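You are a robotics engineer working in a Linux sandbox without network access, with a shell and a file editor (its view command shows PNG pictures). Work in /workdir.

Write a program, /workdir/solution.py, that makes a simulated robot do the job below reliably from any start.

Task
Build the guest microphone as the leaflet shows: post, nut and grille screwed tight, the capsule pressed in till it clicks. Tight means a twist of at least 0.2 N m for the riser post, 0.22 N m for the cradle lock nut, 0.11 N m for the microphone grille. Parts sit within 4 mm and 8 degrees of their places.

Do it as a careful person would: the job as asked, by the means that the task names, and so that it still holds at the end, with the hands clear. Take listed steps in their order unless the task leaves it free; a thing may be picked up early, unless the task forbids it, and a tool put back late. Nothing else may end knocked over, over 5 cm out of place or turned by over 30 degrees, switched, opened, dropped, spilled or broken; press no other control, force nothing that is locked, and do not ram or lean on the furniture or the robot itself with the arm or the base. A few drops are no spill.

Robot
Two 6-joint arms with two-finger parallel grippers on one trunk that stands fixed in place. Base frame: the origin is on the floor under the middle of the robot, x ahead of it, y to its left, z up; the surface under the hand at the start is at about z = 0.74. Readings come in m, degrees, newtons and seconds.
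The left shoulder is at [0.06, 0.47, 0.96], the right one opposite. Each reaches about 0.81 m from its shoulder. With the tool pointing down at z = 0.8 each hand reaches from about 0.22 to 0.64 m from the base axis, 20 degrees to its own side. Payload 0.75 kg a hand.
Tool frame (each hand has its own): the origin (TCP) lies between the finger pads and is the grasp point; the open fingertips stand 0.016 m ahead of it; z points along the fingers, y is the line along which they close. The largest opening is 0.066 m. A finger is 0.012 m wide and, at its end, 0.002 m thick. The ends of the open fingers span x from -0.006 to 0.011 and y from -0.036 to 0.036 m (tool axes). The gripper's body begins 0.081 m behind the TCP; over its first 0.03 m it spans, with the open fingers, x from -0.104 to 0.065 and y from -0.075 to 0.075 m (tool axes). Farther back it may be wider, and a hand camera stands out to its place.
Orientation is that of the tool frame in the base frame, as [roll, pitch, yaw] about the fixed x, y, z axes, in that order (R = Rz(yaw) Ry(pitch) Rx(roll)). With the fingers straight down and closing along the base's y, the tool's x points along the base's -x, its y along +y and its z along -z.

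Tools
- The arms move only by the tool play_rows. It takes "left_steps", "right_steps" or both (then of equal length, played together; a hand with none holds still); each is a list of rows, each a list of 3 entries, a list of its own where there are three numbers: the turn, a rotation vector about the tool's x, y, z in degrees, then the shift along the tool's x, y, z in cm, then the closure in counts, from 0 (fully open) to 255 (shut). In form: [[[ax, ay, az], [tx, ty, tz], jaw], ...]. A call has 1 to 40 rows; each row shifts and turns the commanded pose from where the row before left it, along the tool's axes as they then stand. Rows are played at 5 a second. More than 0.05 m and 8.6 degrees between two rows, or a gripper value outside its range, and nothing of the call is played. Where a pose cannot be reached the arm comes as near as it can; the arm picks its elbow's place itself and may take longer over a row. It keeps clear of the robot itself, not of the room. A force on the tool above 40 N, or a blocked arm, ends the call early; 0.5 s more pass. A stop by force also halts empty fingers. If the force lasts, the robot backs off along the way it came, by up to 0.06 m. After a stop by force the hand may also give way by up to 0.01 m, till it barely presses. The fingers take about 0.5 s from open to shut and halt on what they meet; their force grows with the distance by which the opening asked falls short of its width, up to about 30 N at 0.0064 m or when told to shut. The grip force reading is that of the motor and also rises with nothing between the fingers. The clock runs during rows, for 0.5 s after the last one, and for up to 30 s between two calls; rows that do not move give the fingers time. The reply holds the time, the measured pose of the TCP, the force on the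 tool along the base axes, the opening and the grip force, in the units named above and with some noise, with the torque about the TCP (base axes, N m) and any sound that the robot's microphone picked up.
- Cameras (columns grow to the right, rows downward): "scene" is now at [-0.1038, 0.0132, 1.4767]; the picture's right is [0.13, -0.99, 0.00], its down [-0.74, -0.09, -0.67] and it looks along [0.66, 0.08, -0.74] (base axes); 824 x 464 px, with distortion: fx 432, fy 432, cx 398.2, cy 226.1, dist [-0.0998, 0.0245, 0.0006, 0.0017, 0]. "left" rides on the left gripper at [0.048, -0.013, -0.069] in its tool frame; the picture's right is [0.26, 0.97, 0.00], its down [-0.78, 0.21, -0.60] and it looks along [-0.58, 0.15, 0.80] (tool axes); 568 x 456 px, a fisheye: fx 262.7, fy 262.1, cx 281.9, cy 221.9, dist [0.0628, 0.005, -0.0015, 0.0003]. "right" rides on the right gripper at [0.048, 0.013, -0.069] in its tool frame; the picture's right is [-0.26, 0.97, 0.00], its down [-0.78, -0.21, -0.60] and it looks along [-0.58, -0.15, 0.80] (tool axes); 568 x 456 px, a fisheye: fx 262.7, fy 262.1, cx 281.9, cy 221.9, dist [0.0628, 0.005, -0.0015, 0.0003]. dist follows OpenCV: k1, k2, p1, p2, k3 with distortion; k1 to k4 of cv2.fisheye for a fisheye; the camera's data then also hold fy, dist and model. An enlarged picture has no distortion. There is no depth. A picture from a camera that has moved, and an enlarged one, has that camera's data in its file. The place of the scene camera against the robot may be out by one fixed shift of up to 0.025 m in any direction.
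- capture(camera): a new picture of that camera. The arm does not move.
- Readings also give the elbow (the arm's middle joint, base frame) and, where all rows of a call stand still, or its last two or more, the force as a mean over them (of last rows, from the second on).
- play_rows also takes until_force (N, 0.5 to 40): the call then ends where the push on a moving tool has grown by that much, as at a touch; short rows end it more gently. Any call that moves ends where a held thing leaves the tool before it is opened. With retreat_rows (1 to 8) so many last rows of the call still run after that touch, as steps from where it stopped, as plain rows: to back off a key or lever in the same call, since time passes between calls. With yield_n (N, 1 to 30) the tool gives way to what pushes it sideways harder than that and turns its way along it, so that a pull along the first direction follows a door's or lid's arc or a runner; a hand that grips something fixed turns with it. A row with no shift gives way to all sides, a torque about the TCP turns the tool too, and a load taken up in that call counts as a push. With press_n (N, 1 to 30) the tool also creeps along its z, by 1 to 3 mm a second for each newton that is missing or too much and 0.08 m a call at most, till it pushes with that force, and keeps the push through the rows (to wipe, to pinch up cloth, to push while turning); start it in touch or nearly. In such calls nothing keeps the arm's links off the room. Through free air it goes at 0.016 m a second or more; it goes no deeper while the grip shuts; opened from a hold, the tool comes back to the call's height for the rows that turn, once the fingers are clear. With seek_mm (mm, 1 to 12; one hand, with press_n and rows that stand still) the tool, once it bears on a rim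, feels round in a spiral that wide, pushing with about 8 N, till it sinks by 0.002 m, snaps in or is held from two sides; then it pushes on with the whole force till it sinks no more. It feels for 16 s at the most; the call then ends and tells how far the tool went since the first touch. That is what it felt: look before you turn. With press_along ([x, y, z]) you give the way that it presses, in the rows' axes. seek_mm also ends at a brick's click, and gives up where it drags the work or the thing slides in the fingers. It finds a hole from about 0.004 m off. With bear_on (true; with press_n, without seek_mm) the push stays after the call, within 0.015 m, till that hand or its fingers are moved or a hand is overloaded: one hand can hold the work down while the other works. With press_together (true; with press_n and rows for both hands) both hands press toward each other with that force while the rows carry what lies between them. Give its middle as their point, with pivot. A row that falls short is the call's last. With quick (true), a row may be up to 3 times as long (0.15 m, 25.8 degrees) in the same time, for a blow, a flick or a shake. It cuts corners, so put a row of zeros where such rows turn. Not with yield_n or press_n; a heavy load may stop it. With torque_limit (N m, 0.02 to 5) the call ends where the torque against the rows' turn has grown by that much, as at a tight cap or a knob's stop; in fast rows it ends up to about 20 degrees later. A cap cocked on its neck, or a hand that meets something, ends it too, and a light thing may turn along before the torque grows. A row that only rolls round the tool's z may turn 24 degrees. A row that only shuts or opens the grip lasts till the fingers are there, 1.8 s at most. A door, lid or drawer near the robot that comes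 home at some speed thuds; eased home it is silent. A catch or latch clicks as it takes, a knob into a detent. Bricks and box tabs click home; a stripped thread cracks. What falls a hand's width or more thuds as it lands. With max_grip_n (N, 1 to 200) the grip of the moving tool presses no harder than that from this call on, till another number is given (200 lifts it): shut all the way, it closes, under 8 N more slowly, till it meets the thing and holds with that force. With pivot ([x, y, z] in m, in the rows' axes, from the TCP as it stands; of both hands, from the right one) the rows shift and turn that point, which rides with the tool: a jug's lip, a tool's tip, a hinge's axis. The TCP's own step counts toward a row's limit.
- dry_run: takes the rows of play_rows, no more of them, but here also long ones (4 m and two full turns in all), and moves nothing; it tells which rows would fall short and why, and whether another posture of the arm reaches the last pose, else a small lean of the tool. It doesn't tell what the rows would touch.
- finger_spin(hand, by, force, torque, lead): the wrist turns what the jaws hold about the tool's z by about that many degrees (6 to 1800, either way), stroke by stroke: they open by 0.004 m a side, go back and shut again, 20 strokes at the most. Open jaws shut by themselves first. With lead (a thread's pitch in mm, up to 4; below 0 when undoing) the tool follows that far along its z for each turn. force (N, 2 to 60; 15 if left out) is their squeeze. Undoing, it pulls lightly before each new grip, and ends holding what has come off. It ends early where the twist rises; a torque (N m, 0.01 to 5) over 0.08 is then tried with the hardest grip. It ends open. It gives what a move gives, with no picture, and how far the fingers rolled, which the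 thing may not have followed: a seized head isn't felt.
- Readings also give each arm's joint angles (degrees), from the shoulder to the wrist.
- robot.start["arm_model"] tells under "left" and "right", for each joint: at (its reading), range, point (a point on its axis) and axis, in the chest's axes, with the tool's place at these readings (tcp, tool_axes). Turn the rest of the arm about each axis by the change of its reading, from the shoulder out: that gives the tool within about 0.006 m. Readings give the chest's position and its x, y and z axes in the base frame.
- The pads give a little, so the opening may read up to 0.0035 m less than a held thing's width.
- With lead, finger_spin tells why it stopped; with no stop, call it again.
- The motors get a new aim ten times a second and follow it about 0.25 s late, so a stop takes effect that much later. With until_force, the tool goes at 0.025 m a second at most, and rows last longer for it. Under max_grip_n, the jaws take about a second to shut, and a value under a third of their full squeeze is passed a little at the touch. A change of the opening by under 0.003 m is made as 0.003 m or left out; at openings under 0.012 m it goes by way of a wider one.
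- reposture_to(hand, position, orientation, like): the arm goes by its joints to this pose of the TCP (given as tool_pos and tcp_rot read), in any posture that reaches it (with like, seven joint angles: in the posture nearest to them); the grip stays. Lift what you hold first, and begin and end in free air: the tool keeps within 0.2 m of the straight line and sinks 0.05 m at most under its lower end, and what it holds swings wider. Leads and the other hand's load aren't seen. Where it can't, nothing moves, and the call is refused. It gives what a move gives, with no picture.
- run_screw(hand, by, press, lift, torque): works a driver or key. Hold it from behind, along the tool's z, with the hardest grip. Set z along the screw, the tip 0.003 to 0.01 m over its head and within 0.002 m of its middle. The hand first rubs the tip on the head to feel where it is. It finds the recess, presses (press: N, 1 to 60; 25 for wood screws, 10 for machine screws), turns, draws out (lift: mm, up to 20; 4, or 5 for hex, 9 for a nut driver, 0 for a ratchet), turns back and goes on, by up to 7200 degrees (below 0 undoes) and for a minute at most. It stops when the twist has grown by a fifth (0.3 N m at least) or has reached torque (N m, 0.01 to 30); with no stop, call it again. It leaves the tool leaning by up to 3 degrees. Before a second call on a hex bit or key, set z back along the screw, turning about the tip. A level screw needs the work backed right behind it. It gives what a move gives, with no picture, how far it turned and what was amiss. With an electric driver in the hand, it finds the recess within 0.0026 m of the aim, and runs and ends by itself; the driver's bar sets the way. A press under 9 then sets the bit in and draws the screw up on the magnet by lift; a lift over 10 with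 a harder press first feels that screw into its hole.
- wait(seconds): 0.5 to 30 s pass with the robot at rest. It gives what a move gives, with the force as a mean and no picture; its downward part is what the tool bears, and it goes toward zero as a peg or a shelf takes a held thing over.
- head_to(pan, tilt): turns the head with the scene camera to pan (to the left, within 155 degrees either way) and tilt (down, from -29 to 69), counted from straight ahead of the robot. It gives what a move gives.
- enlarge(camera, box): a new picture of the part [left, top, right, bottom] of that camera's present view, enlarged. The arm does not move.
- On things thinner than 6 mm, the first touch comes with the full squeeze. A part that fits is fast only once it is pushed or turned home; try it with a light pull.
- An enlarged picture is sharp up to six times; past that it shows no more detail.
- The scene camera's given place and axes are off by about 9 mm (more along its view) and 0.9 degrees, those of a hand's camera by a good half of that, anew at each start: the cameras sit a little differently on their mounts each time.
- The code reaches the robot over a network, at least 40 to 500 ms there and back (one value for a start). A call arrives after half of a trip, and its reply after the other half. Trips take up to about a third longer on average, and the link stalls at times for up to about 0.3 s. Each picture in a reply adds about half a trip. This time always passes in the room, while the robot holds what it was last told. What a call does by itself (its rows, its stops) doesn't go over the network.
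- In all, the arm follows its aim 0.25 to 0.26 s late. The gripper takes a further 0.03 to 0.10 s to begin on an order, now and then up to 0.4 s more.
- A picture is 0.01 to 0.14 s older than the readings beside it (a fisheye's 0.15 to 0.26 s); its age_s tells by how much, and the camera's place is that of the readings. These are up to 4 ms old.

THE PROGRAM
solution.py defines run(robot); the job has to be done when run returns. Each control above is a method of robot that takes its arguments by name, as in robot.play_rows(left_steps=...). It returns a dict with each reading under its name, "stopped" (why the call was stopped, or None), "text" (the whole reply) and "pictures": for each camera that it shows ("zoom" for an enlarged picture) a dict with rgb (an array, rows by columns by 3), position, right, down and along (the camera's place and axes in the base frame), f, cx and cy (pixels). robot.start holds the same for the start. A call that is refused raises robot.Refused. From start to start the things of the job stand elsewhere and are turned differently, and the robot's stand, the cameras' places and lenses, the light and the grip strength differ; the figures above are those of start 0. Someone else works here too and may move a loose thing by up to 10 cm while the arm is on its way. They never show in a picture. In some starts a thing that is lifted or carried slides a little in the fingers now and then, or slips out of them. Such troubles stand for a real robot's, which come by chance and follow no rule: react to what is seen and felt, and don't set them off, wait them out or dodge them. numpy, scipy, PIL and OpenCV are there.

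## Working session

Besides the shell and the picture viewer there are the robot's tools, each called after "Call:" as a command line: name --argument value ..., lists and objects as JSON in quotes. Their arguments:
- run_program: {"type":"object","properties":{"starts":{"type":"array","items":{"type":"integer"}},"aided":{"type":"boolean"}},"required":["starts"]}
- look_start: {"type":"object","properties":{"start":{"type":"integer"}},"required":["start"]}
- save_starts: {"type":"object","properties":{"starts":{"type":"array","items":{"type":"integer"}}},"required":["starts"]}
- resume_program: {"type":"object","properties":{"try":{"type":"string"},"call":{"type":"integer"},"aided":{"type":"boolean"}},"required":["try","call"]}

Start 0 reads:
time_s: 0.0
left_tool_pos: [0.3575, 0.2152, 0.9919]
left_tcp_rot: [179.4, -0.6, 179.8]
left_ft_force: [0.1, -0.3, -0.9]
left_moment: [0.02, -0.01, -0.04]
left_finger_gap: 0.0661
left_finger_force: 0.0
left_joint angles: [40.6, 7.9, 0.0, 93.1, 0.0, 79.9, 40.4]
left_elbow: [0.1359, 0.4051, 1.2489]
right_tool_pos: [0.3465, -0.0575, 0.9641]
right_tcp_rot: [-179.3, -0.7, -179.6]
right_ft_force: [0.6, 1.4, 0.3]
right_moment: [-0.02, -0.03, 0.0]
right_finger_gap: 0.0661
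right_finger_force: 0.1
right_joint angles: [55.1, 31.2, 0.0, 63.0, 0.2, 86.8, 54.7]
right_elbow: [0.1779, -0.3009, 1.1861]
chest position: [-0.0001, 0.0, 0.9599]
chest axes: [[1.0, 0.0, 0.0], [0.0, 1.0, 0.0], [0.0, 0.0, 1.0]]
head pan, tilt: [7.3, 48.0]
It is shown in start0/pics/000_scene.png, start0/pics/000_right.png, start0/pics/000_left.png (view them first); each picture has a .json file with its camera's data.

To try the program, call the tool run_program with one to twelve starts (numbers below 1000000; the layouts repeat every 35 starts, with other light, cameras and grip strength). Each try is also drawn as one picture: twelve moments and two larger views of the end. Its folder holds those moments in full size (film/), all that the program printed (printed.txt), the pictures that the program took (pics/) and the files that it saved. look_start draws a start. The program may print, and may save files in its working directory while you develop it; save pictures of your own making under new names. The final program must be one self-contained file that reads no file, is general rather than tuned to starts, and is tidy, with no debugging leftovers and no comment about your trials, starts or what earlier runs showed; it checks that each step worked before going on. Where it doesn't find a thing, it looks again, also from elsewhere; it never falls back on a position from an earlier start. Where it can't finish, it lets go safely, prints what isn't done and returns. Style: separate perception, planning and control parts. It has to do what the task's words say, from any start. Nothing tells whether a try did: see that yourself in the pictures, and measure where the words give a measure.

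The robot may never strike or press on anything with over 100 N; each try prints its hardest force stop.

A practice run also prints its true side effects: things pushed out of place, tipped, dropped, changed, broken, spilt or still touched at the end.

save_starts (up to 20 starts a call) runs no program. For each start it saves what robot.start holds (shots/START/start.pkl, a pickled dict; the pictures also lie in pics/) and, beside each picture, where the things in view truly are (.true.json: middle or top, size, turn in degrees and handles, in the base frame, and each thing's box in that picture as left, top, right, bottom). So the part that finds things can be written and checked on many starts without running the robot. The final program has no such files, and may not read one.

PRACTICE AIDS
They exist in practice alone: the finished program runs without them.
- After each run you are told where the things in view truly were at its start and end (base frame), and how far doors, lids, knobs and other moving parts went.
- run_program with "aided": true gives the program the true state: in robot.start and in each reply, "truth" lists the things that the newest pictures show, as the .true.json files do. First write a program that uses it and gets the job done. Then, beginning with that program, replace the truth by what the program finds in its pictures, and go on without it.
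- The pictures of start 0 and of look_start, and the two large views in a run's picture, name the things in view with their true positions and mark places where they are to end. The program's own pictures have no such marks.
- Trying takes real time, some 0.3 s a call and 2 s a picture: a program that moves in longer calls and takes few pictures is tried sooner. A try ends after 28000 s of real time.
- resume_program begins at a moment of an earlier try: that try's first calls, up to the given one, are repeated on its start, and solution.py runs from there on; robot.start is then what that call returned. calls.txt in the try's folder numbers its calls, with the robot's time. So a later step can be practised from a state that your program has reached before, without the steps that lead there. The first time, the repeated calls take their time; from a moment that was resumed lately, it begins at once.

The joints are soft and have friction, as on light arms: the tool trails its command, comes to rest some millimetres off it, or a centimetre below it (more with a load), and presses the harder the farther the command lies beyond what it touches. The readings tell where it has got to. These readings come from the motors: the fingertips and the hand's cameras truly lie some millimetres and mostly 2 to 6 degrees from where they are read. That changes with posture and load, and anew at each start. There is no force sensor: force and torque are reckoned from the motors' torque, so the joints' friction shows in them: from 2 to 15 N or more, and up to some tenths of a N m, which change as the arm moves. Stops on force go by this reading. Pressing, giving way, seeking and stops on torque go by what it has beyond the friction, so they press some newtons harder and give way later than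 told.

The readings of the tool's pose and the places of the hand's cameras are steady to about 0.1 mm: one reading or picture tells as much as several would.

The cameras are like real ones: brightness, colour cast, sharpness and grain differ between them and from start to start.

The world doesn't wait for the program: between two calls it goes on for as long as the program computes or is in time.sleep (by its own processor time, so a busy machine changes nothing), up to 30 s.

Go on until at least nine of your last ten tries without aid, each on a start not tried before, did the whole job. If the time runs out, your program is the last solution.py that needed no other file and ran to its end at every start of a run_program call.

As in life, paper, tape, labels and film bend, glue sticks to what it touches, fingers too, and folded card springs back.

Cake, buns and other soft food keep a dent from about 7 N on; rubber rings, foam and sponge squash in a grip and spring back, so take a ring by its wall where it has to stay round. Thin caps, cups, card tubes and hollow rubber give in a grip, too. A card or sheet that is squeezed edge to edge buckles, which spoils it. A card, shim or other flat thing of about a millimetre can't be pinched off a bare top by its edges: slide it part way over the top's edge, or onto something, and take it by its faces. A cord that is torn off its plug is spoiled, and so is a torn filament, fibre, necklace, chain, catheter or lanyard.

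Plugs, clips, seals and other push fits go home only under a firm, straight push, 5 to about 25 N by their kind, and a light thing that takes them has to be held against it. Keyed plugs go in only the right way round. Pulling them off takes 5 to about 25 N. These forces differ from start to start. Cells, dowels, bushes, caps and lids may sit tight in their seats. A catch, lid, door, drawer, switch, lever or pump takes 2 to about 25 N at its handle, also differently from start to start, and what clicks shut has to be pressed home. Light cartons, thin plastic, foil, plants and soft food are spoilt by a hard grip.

```bash
cd /workdir; ls -laR . | head -50; cat start0/pics/*.json; nproc; free -g; python3 -c "import cv2, numpy, scipy; print(cv2.__version__, numpy.__version__, scipy.__version__)"; pip list 2>/dev/null
```

```text
.:
total 16
drwxr-xr-x  4 agent agent 4096 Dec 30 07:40 .
drwxr-xr-x 22 root  root  4096 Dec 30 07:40 ..
drwxr-xr-x  2 agent agent 4096 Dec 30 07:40 pics
drwxr-xr-x  3 agent agent 4096 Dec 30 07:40 start0

./pics:
total 8
drwxr-xr-x 2 agent agent 4096 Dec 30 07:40 .
drwxr-xr-x 4 agent agent 4096 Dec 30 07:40 ..

./start0:
total 12
drwxr-xr-x 3 agent agent 4096 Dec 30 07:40 .
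drwxr-xr-x 4 agent agent 4096 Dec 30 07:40 ..
drwxr-xr-x 2 agent agent 4096 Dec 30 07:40 pics

./start0/pics:
total 1376
drwxr-xr-x 2 agent agent   4096 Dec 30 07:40 .
drwxr-xr-x 3 agent agent   4096 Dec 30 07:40 ..
-rw-r--r-- 1 agent agent    271 Jan  1  1970 000_left.json
-rw-r--r-- 1 agent agent 385812 Jan  1  1970 000_left.png
-rw-r--r-- 1 agent agent    272 Jan  1  1970 000_right.json
-rw-r--r-- 1 agent agent 373457 Jan  1  1970 000_right.png
-rw-r--r-- 1 agent agent    277 Jan  1  1970 000_scene.json
-rw-r--r-- 1 agent agent 619021 Jan  1  1970 000_scene.png
{"position": [0.311, 0.2015, 1.0618], "right": [-0.2514, 0.9678, 0.0118], "down": [0.7828, 0.1962, 0.5905], "along": [0.5691, 0.1577, -0.807], "f": 262.7, "cx": 281.9, "cy": 221.9, "fy": 262.1, "dist": [0.0628, 0.005, -0.0015, 0.0003], "model": "fisheye", "age_s": 0.212}{"position": [0.2995, -0.044, 1.0336], "right": [0.2507, 0.968, -0.0164], "down": [0.7837, -0.1929, 0.5903], "along": [0.5682, -0.1608, -0.807], "f": 262.7, "cx": 281.9, "cy": 221.9, "fy": 262.1, "dist": [0.0628, 0.005, -0.0015, 0.0003], "model": "fisheye", "age_s": 0.24}{"position": [-0.1038, 0.0132, 1.4767], "right": [0.1267, -0.9919, 0.0], "down": [-0.7376, -0.0942, -0.6686], "along": [0.6632, 0.0847, -0.7436], "f": 432.0, "cx": 398.2, "cy": 226.1, "fy": 432.0, "dist": [-0.0998, 0.0245, 0.0006, 0.0017, 0], "model": "radial", "age_s": 0.124}2
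               total        used        free      shared  buff/cache   available
Mem:               3           0           3           0           0           3
Swap:              0           0           0
4.12.0 2.3.5 1.16.1
```

View /workdir/start0/pics/000_scene.png

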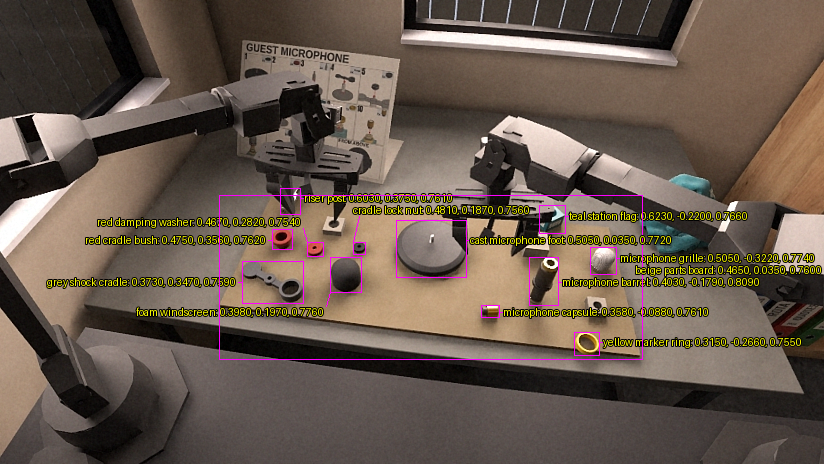

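View /workdir/start0/pics/000_right.png

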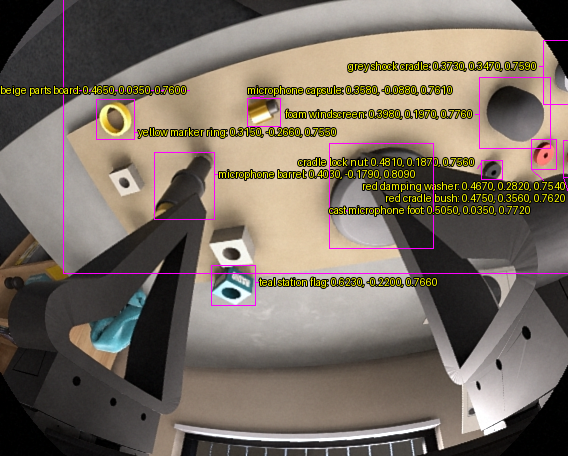

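View /workdir/start0/pics/000_left.png

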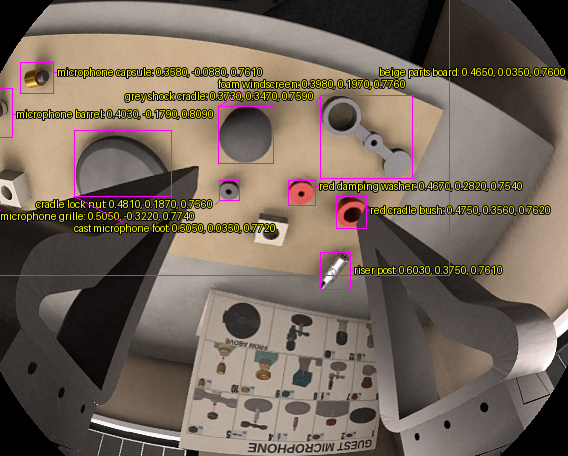

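Call:
save_starts --starts '[0,1,2,3,4,5,6,7,8,9,10,11,12,13,14,15,16,17,18,19]'

```text
shots/0: start.pkl, pics/000_scene.true.json, pics/000_right.true.json, pics/000_left.true.json
shots/1: start.pkl, pics/000_scene.true.json, pics/000_right.true.json, pics/000_left.true.json
shots/2: start.pkl, pics/000_scene.true.json, pics/000_right.true.json, pics/000_left.true.json
shots/3: start.pkl, pics/000_scene.true.json, pics/000_right.true.json, pics/000_left.true.json
shots/4: start.pkl, pics/000_scene.true.json, pics/000_right.true.json, pics/000_left.true.json
shots/5: start.pkl, pics/000_scene.true.json, pics/000_right.true.json, pics/000_left.true.json
shots/6: start.pkl, pics/000_scene.true.json, pics/000_right.true.json, pics/000_left.true.json
shots/7: start.pkl, pics/000_scene.true.json, pics/000_right.true.json, pics/000_left.true.json
shots/8: start.pkl, pics/000_scene.true.json, pics/000_right.true.json, pics/000_left.true.json
shots/9: start.pkl, pics/000_scene.true.json, pics/000_right.true.json, pics/000_left.true.json
shots/10: start.pkl, pics/000_scene.true.json, pics/000_right.true.json, pics/000_left.true.json
shots/11: start.pkl, pics/000_scene.true.json, pics/000_right.true.json, pics/000_left.true.json
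shots/12: start.pkl, pics/000_scene.true.json, pics/000_right.true.json, pics/000_left.true.json
shots/13: start.pkl, pics/000_scene.true.json, pics/000_right.true.json, pics/000_left.true.json
shots/14: start.pkl, pics/000_scene.true.json, pics/000_right.true.json, pics/000_left.true.json
shots/15: start.pkl, pics/000_scene.true.json, pics/000_right.true.json, pics/000_left.true.json
shots/16: start.pkl, pics/000_scene.true.json, pics/000_right.true.json, pics/000_left.true.json
shots/17: start.pkl, pics/000_scene.true.json, pics/000_right.true.json, pics/000_left.true.json
shots/18: start.pkl, pics/000_scene.true.json, pics/000_right.true.json, pics/000_left.true.json
shots/19: start.pkl, pics/000_scene.true.json, pics/000_right.true.json, pics/000_left.true.json
```

Call:
look_start --start 1

```text
time_s: 0.0
left_tool_pos: [0.2427, 0.6614, 0.9992]
left_tcp_rot: [-179.2, -1.0, 180.0]
left_ft_force: [-0.4, -0.6, 0.9]
left_moment: [0.03, 0.0, -0.01]
left_finger_gap: 0.066
left_finger_force: 0.1
left_joint angles: [-46.2, -15.6, 0.0, 118.3, -0.2, 78.6, -46.2]
left_elbow: [0.0439, 0.453, 1.265]
right_tool_pos: [0.3856, -0.1572, 0.9655]
right_tcp_rot: [-179.5, -0.7, -179.7]
right_ft_force: [0.7, 0.5, -1.5]
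right_moment: [0.04, -0.04, -0.01]
right_finger_gap: 0.066
right_finger_force: 0.1
right_joint angles: [43.8, 20.2, 0.0, 80.5, 0.1, 80.2, 43.5]
right_elbow: [0.1749, -0.3591, 1.2209]
chest position: [-0.0001, -0.0001, 0.9599]
chest axes: [[1.0, 0.0004, 0.0], [-0.0004, 1.0, 0.0], [0.0, 0.0, 1.0]]
head pan, tilt: [7.8, 46.9]
pictures: runs/002_start1/pics/000_scene.png, runs/002_start1/pics/000_right.png, runs/002_start1/pics/000_left.png
```

View /workdir/runs/002_start1/pics/000_scene.png

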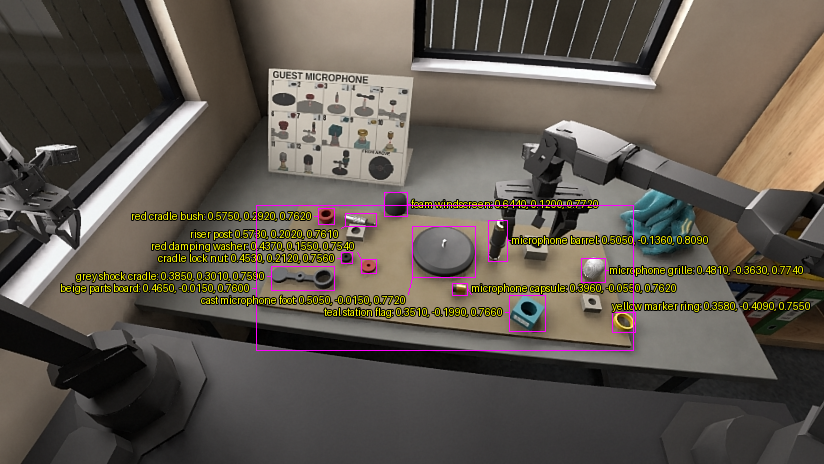

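```bash
cd /workdir; cat shots/0/pics/000_scene.true.json; echo; python3 -c "
import pickle
s=pickle.load(open('shots/0/start.pkl','rb'))
for k,v in s.items():
    if k=='pictures':
        for c,p in v.items(): print(c,{kk:(vv if kk!='rgb' else vv.shape) for kk,vv in p.items()})
    else: print(k,repr(v))
"
```

```text
{"time_s": 0.0, "things": [{"name": "red damping washer", "centre": [0.467, 0.282, 0.754], "size": [0.034, 0.034, 0.009], "yaw": -101.0, "tilt": 0, "foot_top_z": [0.75, 0.759], "box": [307, 242, 323, 256]}, {"name": "grey shock cradle", "centre": [0.373, 0.347, 0.759], "size": [0.149, 0.045, 0.018], "yaw": -112.0, "tilt": 0, "foot_top_z": [0.75, 0.768], "box": [242, 261, 303, 303]}, {"name": "red cradle bush", "centre": [0.475, 0.356, 0.762], "size": [0.043, 0.043, 0.025], "yaw": -175.0, "tilt": 0, "foot_top_z": [0.75, 0.775], "box": [272, 229, 292, 249]}, {"name": "microphone barrel", "centre": [0.403, -0.179, 0.809], "size": [0.037, 0.037, 0.118], "yaw": -29.0, "tilt": 0, "foot_top_z": [0.75, 0.868], "box": [529, 257, 558, 305]}, {"name": "teal station flag", "centre": [0.623, -0.22, 0.766], "size": [0.05, 0.05, 0.032], "yaw": -54.0, "tilt": 0, "foot_top_z": [0.75, 0.782], "box": [539, 205, 565, 233]}, {"name": "yellow marker ring", "centre": [0.315, -0.266, 0.755], "size": [0.04, 0.04, 0.011], "yaw": -127.0, "tilt": 0, "foot_top_z": [0.75, 0.761], "box": [574, 332, 599, 355]}, {"name": "foam windscreen", "centre": [0.398, 0.197, 0.776], "size": [0.058, 0.058, 0.052], "yaw": -53.0, "tilt": 0, "foot_top_z": [0.75, 0.802], "box": [330, 257, 361, 292]}, {"name": "riser post", "centre": [0.603, 0.375, 0.761], "size": [0.022, 0.022, 0.081], "yaw": -10.0, "tilt": 90, "foot_top_z": [0.75, 0.772], "box": [280, 188, 300, 214]}, {"name": "cradle lock nut", "centre":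 [0.481, 0.187, 0.756], "size": [0.026, 0.026, 0.013], "yaw": 100.0, "tilt": 0, "foot_top_z": [0.75, 0.763], "box": [353, 242, 365, 254]}, {"name": "microphone capsule", "centre": [0.358, -0.088, 0.761], "size": [0.023, 0.023, 0.029], "yaw": 98.0, "tilt": 90, "foot_top_z": [0.75, 0.773], "box": [481, 305, 499, 317]}, {"name": "microphone grille", "centre": [0.505, -0.322, 0.774], "size": [0.042, 0.042, 0.047], "yaw": 142.0, "tilt": 0, "foot_top_z": [0.75, 0.797], "box": [590, 247, 616, 274]}, {"name": "beige parts board", "centre": [0.465, 0.035, 0.76], "size": [0.8, 0.32, 0.04], "yaw": -90.0, "tilt": 0, "foot_top_z": [0.74, 0.78], "box": [219, 195, 642, 359]}, {"name": "cast microphone foot", "centre": [0.505, 0.035, 0.772], "size": [0.15, 0.15, 0.044], "yaw": -90.0, "tilt": 0, "foot_top_z": [0.75, 0.794], "box": [396, 220, 466, 277]}]}
stopped None
text 'time_s: 0.0\nleft_tool_pos: [0.3575, 0.2152, 0.9919]\nleft_tcp_rot: [179.4, -0.6, 179.8]\nleft_ft_force: [0.1, -0.3, -0.9]\nleft_moment: [0.02, -0.01, -0.04]\nleft_finger_gap: 0.0661\nleft_finger_force: 0.0\nleft_joint angles: [40.6, 7.9, 0.0, 93.1, 0.0, 79.9, 40.4]\nleft_elbow: [0.1359, 0.4051, 1.2489]\nright_tool_pos: [0.3465, -0.0575, 0.9641]\nright_tcp_rot: [-179.3, -0.7, -179.6]\nright_ft_force: [0.6, 1.4, 0.3]\nright_moment: [-0.02, -0.03, 0.0]\nright_finger_gap: 0.0661\nright_finger_force: 0.1\nright_joint angles: [55.1, 31.2, 0.0, 63.0, 0.2, 86.8, 54.7]\nright_elbow: [0.1779, -0.3009, 1.1861]\nchest position: [-0.0001, 0.0, 0.9599]\nchest axes: [[1.0, 0.0, 0.0], [0.0, 1.0, 0.0], [0.0, 0.0, 1.0]]\nhead pan, tilt: [7.3, 48.0]'
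time_s 0.0
left_tool_pos [0.3575, 0.2152, 0.9919]
left_tcp_rot [179.4, -0.6, 179.8]
left_ft_force [0.1, -0.3, -0.9]
left_moment [0.02, -0.01, -0.04]
left_finger_gap 0.0661
left_finger_force 0.0
left_joint angles [40.6, 7.9, 0.0, 93.1, 0.0, 79.9, 40.4]
left_elbow [0.1359, 0.4051, 1.2489]
right_tool_pos [0.3465, -0.0575, 0.9641]
right_tcp_rot [-179.3, -0.7, -179.6]
right_ft_force [0.6, 1.4, 0.3]
right_moment [-0.02, -0.03, 0.0]
right_finger_gap 0.0661
right_finger_force 0.1
right_joint angles [55.1, 31.2, 0.0, 63.0, 0.2, 86.8, 54.7]
right_elbow [0.1779, -0.3009, 1.1861]
chest position [-0.0001, 0.0, 0.9599]
chest axes [[1.0, 0.0, 0.0], [0.0, 1.0, 0.0], [0.0, 0.0, 1.0]]
head pan, tilt [7.3, 48.0]
scene {'position': array([-0.1038,  0.0132,  1.4767]), 'right': array([ 0.1267, -0.9919,  0.    ]), 'down': array([-0.7376, -0.0942, -0.6686]), 'along': array([ 0.6632,  0.0847, -0.7436]), 'f': 432.0, 'cx': 398.2, 'cy': 226.1, 'fy': 432.0, 'dist': array([-0.0998,  0.0245,  0.0006,  0.0017,  0.    ]), 'model': 'radial', 'age_s': 0.124, 'rgb': (464, 824, 3)}
right {'position': array([ 0.2995, -0.044 ,  1.0336]), 'right': array([ 0.2507,  0.968 , -0.0164]), 'down': array([ 0.7837, -0.1929,  0.5903]), 'along': array([ 0.5682, -0.1608, -0.807 ]), 'f': 262.7, 'cx': 281.9, 'cy': 221.9, 'fy': 262.1, 'dist': array([ 0.0628,  0.005 , -0.0015,  0.0003]), 'model': 'fisheye', 'age_s': 0.24, 'rgb': (456, 568, 3)}
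left {'position': array([0.311 , 0.2015, 1.0618]), 'right': array([-0.2514,  0.9678,  0.0118]), 'down': array([0.7828, 0.1962, 0.5905]), 'along': array([ 0.5691,  0.1577, -0.807 ]), 'f': 262.7, 'cx': 281.9, 'cy': 221.9, 'fy': 262.1, 'dist': array([ 0.0628,  0.005 , -0.0015,  0.0003]), 'model': 'fisheye', 'age_s': 0.212, 'rgb': (456, 568, 3)}
arm_model {'left': {'at': [40.6, 7.91, 0.0, 93.1, -0.02, 79.87, 40.35], 'range': [[-175.0, 175.0], [-104.0, 70.0], [0.0, 0.0], [2.0, 178.0], [-175.0, 175.0], [-105.0, 126.0], [-175.0, 175.0]], 'point': [[0.06, 0.47, -0.048], [0.06, 0.47, 0.0], [0.06, 0.47, 0.0], [0.1362, 0.4047, 0.2889], [0.2852, 0.277, 0.2507], [0.3597, 0.2131, 0.2316], [0.3585, 0.2142, 0.1269]], 'axis': [[0.0, 0.0, -1.0], [0.6507, 0.7593, 0.0], [0.0, 0.0, 0.0], [0.6507, 0.7593, 0.0], [-0.7453, 0.6387, 0.1911], [0.6508, 0.7592, 0.0004], [0.0115, -0.0104, 0.9999]], 'slides': [False, False, False, False, False, False, False], 'tcp': [0.3575, 0.2152, 0.0319], 'tool_axes': [[-0.9999, 0.0035, 0.0108], [0.0036, 0.9999, 0.0104], [-0.0107, 0.0104, -0.9999]]}, 'right': {'at': [55.14, 31.21, 0.0, 62.97, 0.16, 86.81, 54.72], 'range': [[-175.0, 175.0], [-104.0, 70.0], [0.0, 0.0], [2.0, 178.0], [-175.0, 175.0], [-105.0, 126.0], [-175.0, 175.0]], 'point': [[0.06, -0.47, -0.0481], [0.06, -0.47, 0.0], [0.06, -0.47, 0.0], [0.178, -0.3006, 0.2257], [0.292, -0.137, 0.2111], [0.349, -0.0551, 0.2038], [0.3477, -0.0564, 0.0991]], 'axis': [[0.0, 0.0, 1.0], [-0.8206, 0.5715, 0.0], [0.0, 0.0, 0.0], [-0.8206, 0.5715, 0.0], [0.57, 0.8184, -0.0729], [-0.8205, 0.5717, 0.0028], [-0.0123, -0.0127, -0.9998]], 'slides': [False, False, False, False, False, False, False], 'tcp': [0.3466, -0.0576, 0.0041], 'tool_axes': [[-0.9999, -0.0063, 0.0116], [-0.0064, 0.9999, -0.0126], [-0.0115, -0.0127, -0.9999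]]}}
```

```bash
cd /workdir; cat > solution.py <<'EOF'
import numpy as np
from PIL import Image
def run(robot):
    boxes=[[260,60,420,190],[265,75,345,125],[335,75,415,125],[265,110,345,155],[335,110,415,155],[265,140,345,185],[335,140,415,190],
      [255,190,395,300],[400,200,540,310],[500,230,645,350]]
    for i,b in enumerate(boxes):
        r=robot.enlarge(camera="scene",box=b)
        p=r["pictures"]["zoom"]
        print(i,{k:(v if k!='rgb' else v.shape) for k,v in p.items()})
    print(r["text"])
    print([m for m in dir(robot)])
EOF
```

```text
(no output)
```

Call:
run_program --starts '[1]' --aided true

```text
start 1: the program ran to its end; ended at 1 s after 10 calls; force stops 0; side effects: none; picture: runs/003_start1/film.png
truly, at the start (base frame, m): red damping washer middle [0.437, 0.155, 0.754], turned -72.0 degrees; grey shock cradle middle [0.385, 0.301, 0.759], turned -90.0 degrees; red cradle bush middle [0.575, 0.292, 0.762], turned -12.0 degrees; microphone barrel middle [0.505, -0.136, 0.809], turned -90.0 degrees; teal station flag middle [0.351, -0.199, 0.766], turned 57.0 degrees; yellow marker ring middle [0.358, -0.409, 0.755], turned -116.0 degrees; foam windscreen middle [0.644, 0.12, 0.772], turned -108.0 degrees; riser post middle [0.573, 0.202, 0.761], turned -12.0 degrees; cradle lock nut middle [0.453, 0.212, 0.756], turned -151.0 degrees; microphone capsule middle [0.396, -0.055, 0.762], turned -3.0 degrees; microphone grille middle [0.481, -0.363, 0.774], turned -2.0 degrees; beige parts board middle [0.465, -0.015, 0.76], turned -90.0 degrees; cast microphone foot middle [0.505, -0.015, 0.772], turned -90.0 degrees
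truly, at the end (base frame, m): red damping washer middle [0.437, 0.155, 0.754], turned -72.0 degrees; grey shock cradle middle [0.385, 0.301, 0.759], turned -90.0 degrees; red cradle bush middle [0.575, 0.292, 0.762], turned -12.0 degrees; microphone barrel middle [0.505, -0.136, 0.809], turned -90.0 degrees; teal station flag middle [0.351, -0.199, 0.766], turned 57.0 degrees; yellow marker ring middle [0.358, -0.409, 0.755], turned -116.0 degrees; foam windscreen middle [0.644, 0.12, 0.772], turned -108.0 degrees; riser post middle [0.573, 0.202, 0.761], turned -12.0 degrees; cradle lock nut middle [0.453, 0.212, 0.756], turned -151.0 degrees; microphone capsule middle [0.396, -0.055, 0.762], turned -3.0 degrees; microphone grille middle [0.481, -0.363, 0.774], turned -2.0 degrees; beige parts board middle [0.465, -0.015, 0.76], turned -90.0 degrees; cast microphone foot middle [0.505, -0.015, 0.772], turned -90.0 degrees
rray([-0.7234, -0.0992, -0.6833]), 'along': array([ 0.6769,  0.0928, -0.7302]), 'f': 3349.3, 'cx': 621.4, 'cy': 1355.9, 'age_s': 0.125, 'rgb': (460, 824, 3)}
3 {'position': array([-0.1024,  0.0143,  1.4788]), 'right': array([ 0.1359, -0.9907,  0.    ]), 'down': array([-0.7234, -0.0992, -0.6833]), 'along': array([ 0.6769,  0.0928, -0.7302]), 'f': 3697.4, 'cx': 1334.9, 'cy': 1155.1, 'age_s': 0.111, 'rgb': (460, 824, 3)}
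4 {'position': array([-0.1024,  0.0143,  1.4788]), 'right': array([ 0.1359, -0.9907,  0.    ]), 'down': array([-0.7234, -0.0992, -0.6833]), 'along': array([ 0.6769,  0.0928, -0.7302]), 'f': 3786.5, 'cx': 647.0, 'cy': 1169.9, 'age_s': 0.131, 'rgb': (460, 824, 3)}
5 {'position': array([-0.1024,  0.0143,  1.4788]), 'right': array([ 0.1359, -0.9907,  0.    ]), 'down': array([-0.7234, -0.0992, -0.6833]), 'along': array([ 0.6769,  0.0928, -0.7302]), 'f': 3756.3, 'cx': 1345.9, 'cy': 866.6, 'age_s': 0.127, 'rgb': (460, 824, 3)}
6 {'position': array([-0.1024,  0.0143,  1.4788]), 'right': array([ 0.1359, -0.9907,  0.    ]), 'down': array([-0.7234, -0.0992, -0.6833]), 'along': array([ 0.6769,  0.0928, -0.7302]), 'f': 3447.3, 'cx': 624.2, 'cy': 786.9, 'age_s': 0.103, 'rgb': (460, 824, 3)}
7 {'position': array([-0.1024,  0.0143,  1.4788]), 'right': array([ 0.1359, -0.9907,  0.    ]), 'down': array([-0.7234, -0.0992, -0.6833]), 'along': array([ 0.6769,  0.0928, -0.7302]), 'f': 1562.2, 'cx': 718.3, 'cy': 150.8, 'age_s': 0.123, 'rgb': (460, 824, 3)}
8 {'position': array([-0.1024,  0.0143,  1.4788]), 'right': array([ 0.1359, -0.9907,  0.    ]), 'down': array([-0.7234, -0.0992, -0.6833]), 'along': array([ 0.6769,  0.0928, -0.7302]), 'f': 1566.2, 'cx': 111.8, 'cy': 108.7, 'age_s': 0.109, 'rgb': (460, 824, 3)}
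9 {'position': array([-0.1024,  0.0143,  1.4788]), 'right': array([ 0.1359, -0.9907,  0.    ]), 'down': array([-0.7234, -0.0992, -0.6833]), 'along': array([ 0.6769,  0.0928, -0.7302]), 'f': 1389.6, 'cx': -247.0, 'cy': -14.3, 'age_s': 0.129, 'rgb': (460, 824, 3)}
3.65 times; it has an f, cx and cy of its own
['Refused', '__class__', '__delattr__', '__dict__', '__dir__', '__doc__', '__eq__', '__firstlineno__', '__format__', '__ge__', '__getattr__', '__getattribute__', '__getstate__', '__gt__', '__hash__', '__init__', '__init_subclass__', '__le__', '__lt__', '__module__', '__ne__', '__new__', '__reduce__', '__reduce_ex__', '__repr__', '__setattr__', '__sizeof__', '__static_attributes__', '__str__', '__subclasshook__', '__weakref__', '_answer', '_n', 'start']
```

```bash
cd /workdir; ls -R runs/003_start1; cat runs/003_start1/printed.txt | tail -30; cat runs/003_start1/calls.txt
```

```text
runs/003_start1:
calls.txt
film
film.png
pics
printed.txt
solution.py

runs/003_start1/film:
00_0s.png
01_0s.png
02_0s.png
03_0s.png
04_0s.png
05_0s.png
06_1s.png
07_1s.png
08_1s.png
09_1s.png
10_1s.png
11_1s.png

runs/003_start1/pics:
000_left.json
000_left.png
000_right.json
000_right.png
000_scene.json
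000_scene.png
001_zoom.json
001_zoom.png
002_zoom.json
002_zoom.png
003_zoom.json
003_zoom.png
004_zoom.json
004_zoom.png
005_zoom.json
005_zoom.png
006_zoom.json
006_zoom.png
007_zoom.json
007_zoom.png
008_zoom.json
008_zoom.png
009_zoom.json
009_zoom.png
010_zoom.json
010_zoom.png
0 {'position': array([-0.1024,  0.0143,  1.4788]), 'right': array([ 0.1359, -0.9907,  0.    ]), 'down': array([-0.7234, -0.0992, -0.6832]), 'along': array([ 0.6769,  0.0929, -0.7302]), 'f': 1288.9, 'cx': 617.0, 'cy': 582.1, 'age_s': 0.129, 'rgb': (460, 824, 3)}
1 {'position': array([-0.1024,  0.0144,  1.4788]), 'right': array([ 0.1359, -0.9907,  0.    ]), 'down': array([-0.7234, -0.0992, -0.6833]), 'along': array([ 0.6769,  0.0928, -0.7302]), 'f': 3262.4, 'cx': 1231.0, 'cy': 1335.1, 'age_s': 0.105, 'rgb': (460, 824, 3)}
2 {'position': array([-0.1024,  0.0143,  1.4788]), 'right': array([ 0.1359, -0.9907,  0.    ]), 'down': array([-0.7234, -0.0992, -0.6833]), 'along': array([ 0.6769,  0.0928, -0.7302]), 'f': 3349.3, 'cx': 621.4, 'cy': 1355.9, 'age_s': 0.125, 'rgb': (460, 824, 3)}
3 {'position': array([-0.1024,  0.0143,  1.4788]), 'right': array([ 0.1359, -0.9907,  0.    ]), 'down': array([-0.7234, -0.0992, -0.6833]), 'along': array([ 0.6769,  0.0928, -0.7302]), 'f': 3697.4, 'cx': 1334.9, 'cy': 1155.1, 'age_s': 0.111, 'rgb': (460, 824, 3)}
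4 {'position': array([-0.1024,  0.0143,  1.4788]), 'right': array([ 0.1359, -0.9907,  0.    ]), 'down': array([-0.7234, -0.0992, -0.6833]), 'along': array([ 0.6769,  0.0928, -0.7302]), 'f': 3786.5, 'cx': 647.0, 'cy': 1169.9, 'age_s': 0.131, 'rgb': (460, 824, 3)}
5 {'position': array([-0.1024,  0.0143,  1.4788]), 'right': array([ 0.1359, -0.9907,  0.    ]), 'down': array([-0.7234, -0.0992, -0.6833]), 'along': array([ 0.6769,  0.0928, -0.7302]), 'f': 3756.3, 'cx': 1345.9, 'cy': 866.6, 'age_s': 0.127, 'rgb': (460, 824, 3)}
6 {'position': array([-0.1024,  0.0143,  1.4788]), 'right': array([ 0.1359, -0.9907,  0.    ]), 'down': array([-0.7234, -0.0992, -0.6833]), 'along': array([ 0.6769,  0.0928, -0.7302]), 'f': 3447.3, 'cx': 624.2, 'cy': 786.9, 'age_s': 0.103, 'rgb': (460, 824, 3)}
7 {'position': array([-0.1024,  0.0143,  1.4788]), 'right': array([ 0.1359, -0.9907,  0.    ]), 'down': array([-0.7234, -0.0992, -0.6833]), 'along': array([ 0.6769,  0.0928, -0.7302]), 'f': 1562.2, 'cx': 718.3, 'cy': 150.8, 'age_s': 0.123, 'rgb': (460, 824, 3)}
8 {'position': array([-0.1024,  0.0143,  1.4788]), 'right': array([ 0.1359, -0.9907,  0.    ]), 'down': array([-0.7234, -0.0992, -0.6833]), 'along': array([ 0.6769,  0.0928, -0.7302]), 'f': 1566.2, 'cx': 111.8, 'cy': 108.7, 'age_s': 0.109, 'rgb': (460, 824, 3)}
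9 {'position': array([-0.1024,  0.0143,  1.4788]), 'right': array([ 0.1359, -0.9907,  0.    ]), 'down': array([-0.7234, -0.0992, -0.6833]), 'along': array([ 0.6769,  0.0928, -0.7302]), 'f': 1389.6, 'cx': -247.0, 'cy': -14.3, 'age_s': 0.129, 'rgb': (460, 824, 3)}
3.65 times; it has an f, cx and cy of its own
['Refused', '__class__', '__delattr__', '__dict__', '__dir__', '__doc__', '__eq__', '__firstlineno__', '__format__', '__ge__', '__getattr__', '__getattribute__', '__getstate__', '__gt__', '__hash__', '__init__', '__init_subclass__', '__le__', '__lt__', '__module__', '__ne__', '__new__', '__reduce__', '__reduce_ex__', '__repr__', '__setattr__', '__sizeof__', '__static_attributes__', '__str__', '__subclasshook__', '__weakref__', '_answer', '_n', 'start']
1 0.1 s enlarge
2 0.2 s enlarge
3 0.3 s enlarge
4 0.4 s enlarge
5 0.6 s enlarge
6 0.7 s enlarge
7 0.8 s enlarge
8 0.9 s enlarge
9 1.0 s enlarge
10 1.1 s enlarge
```

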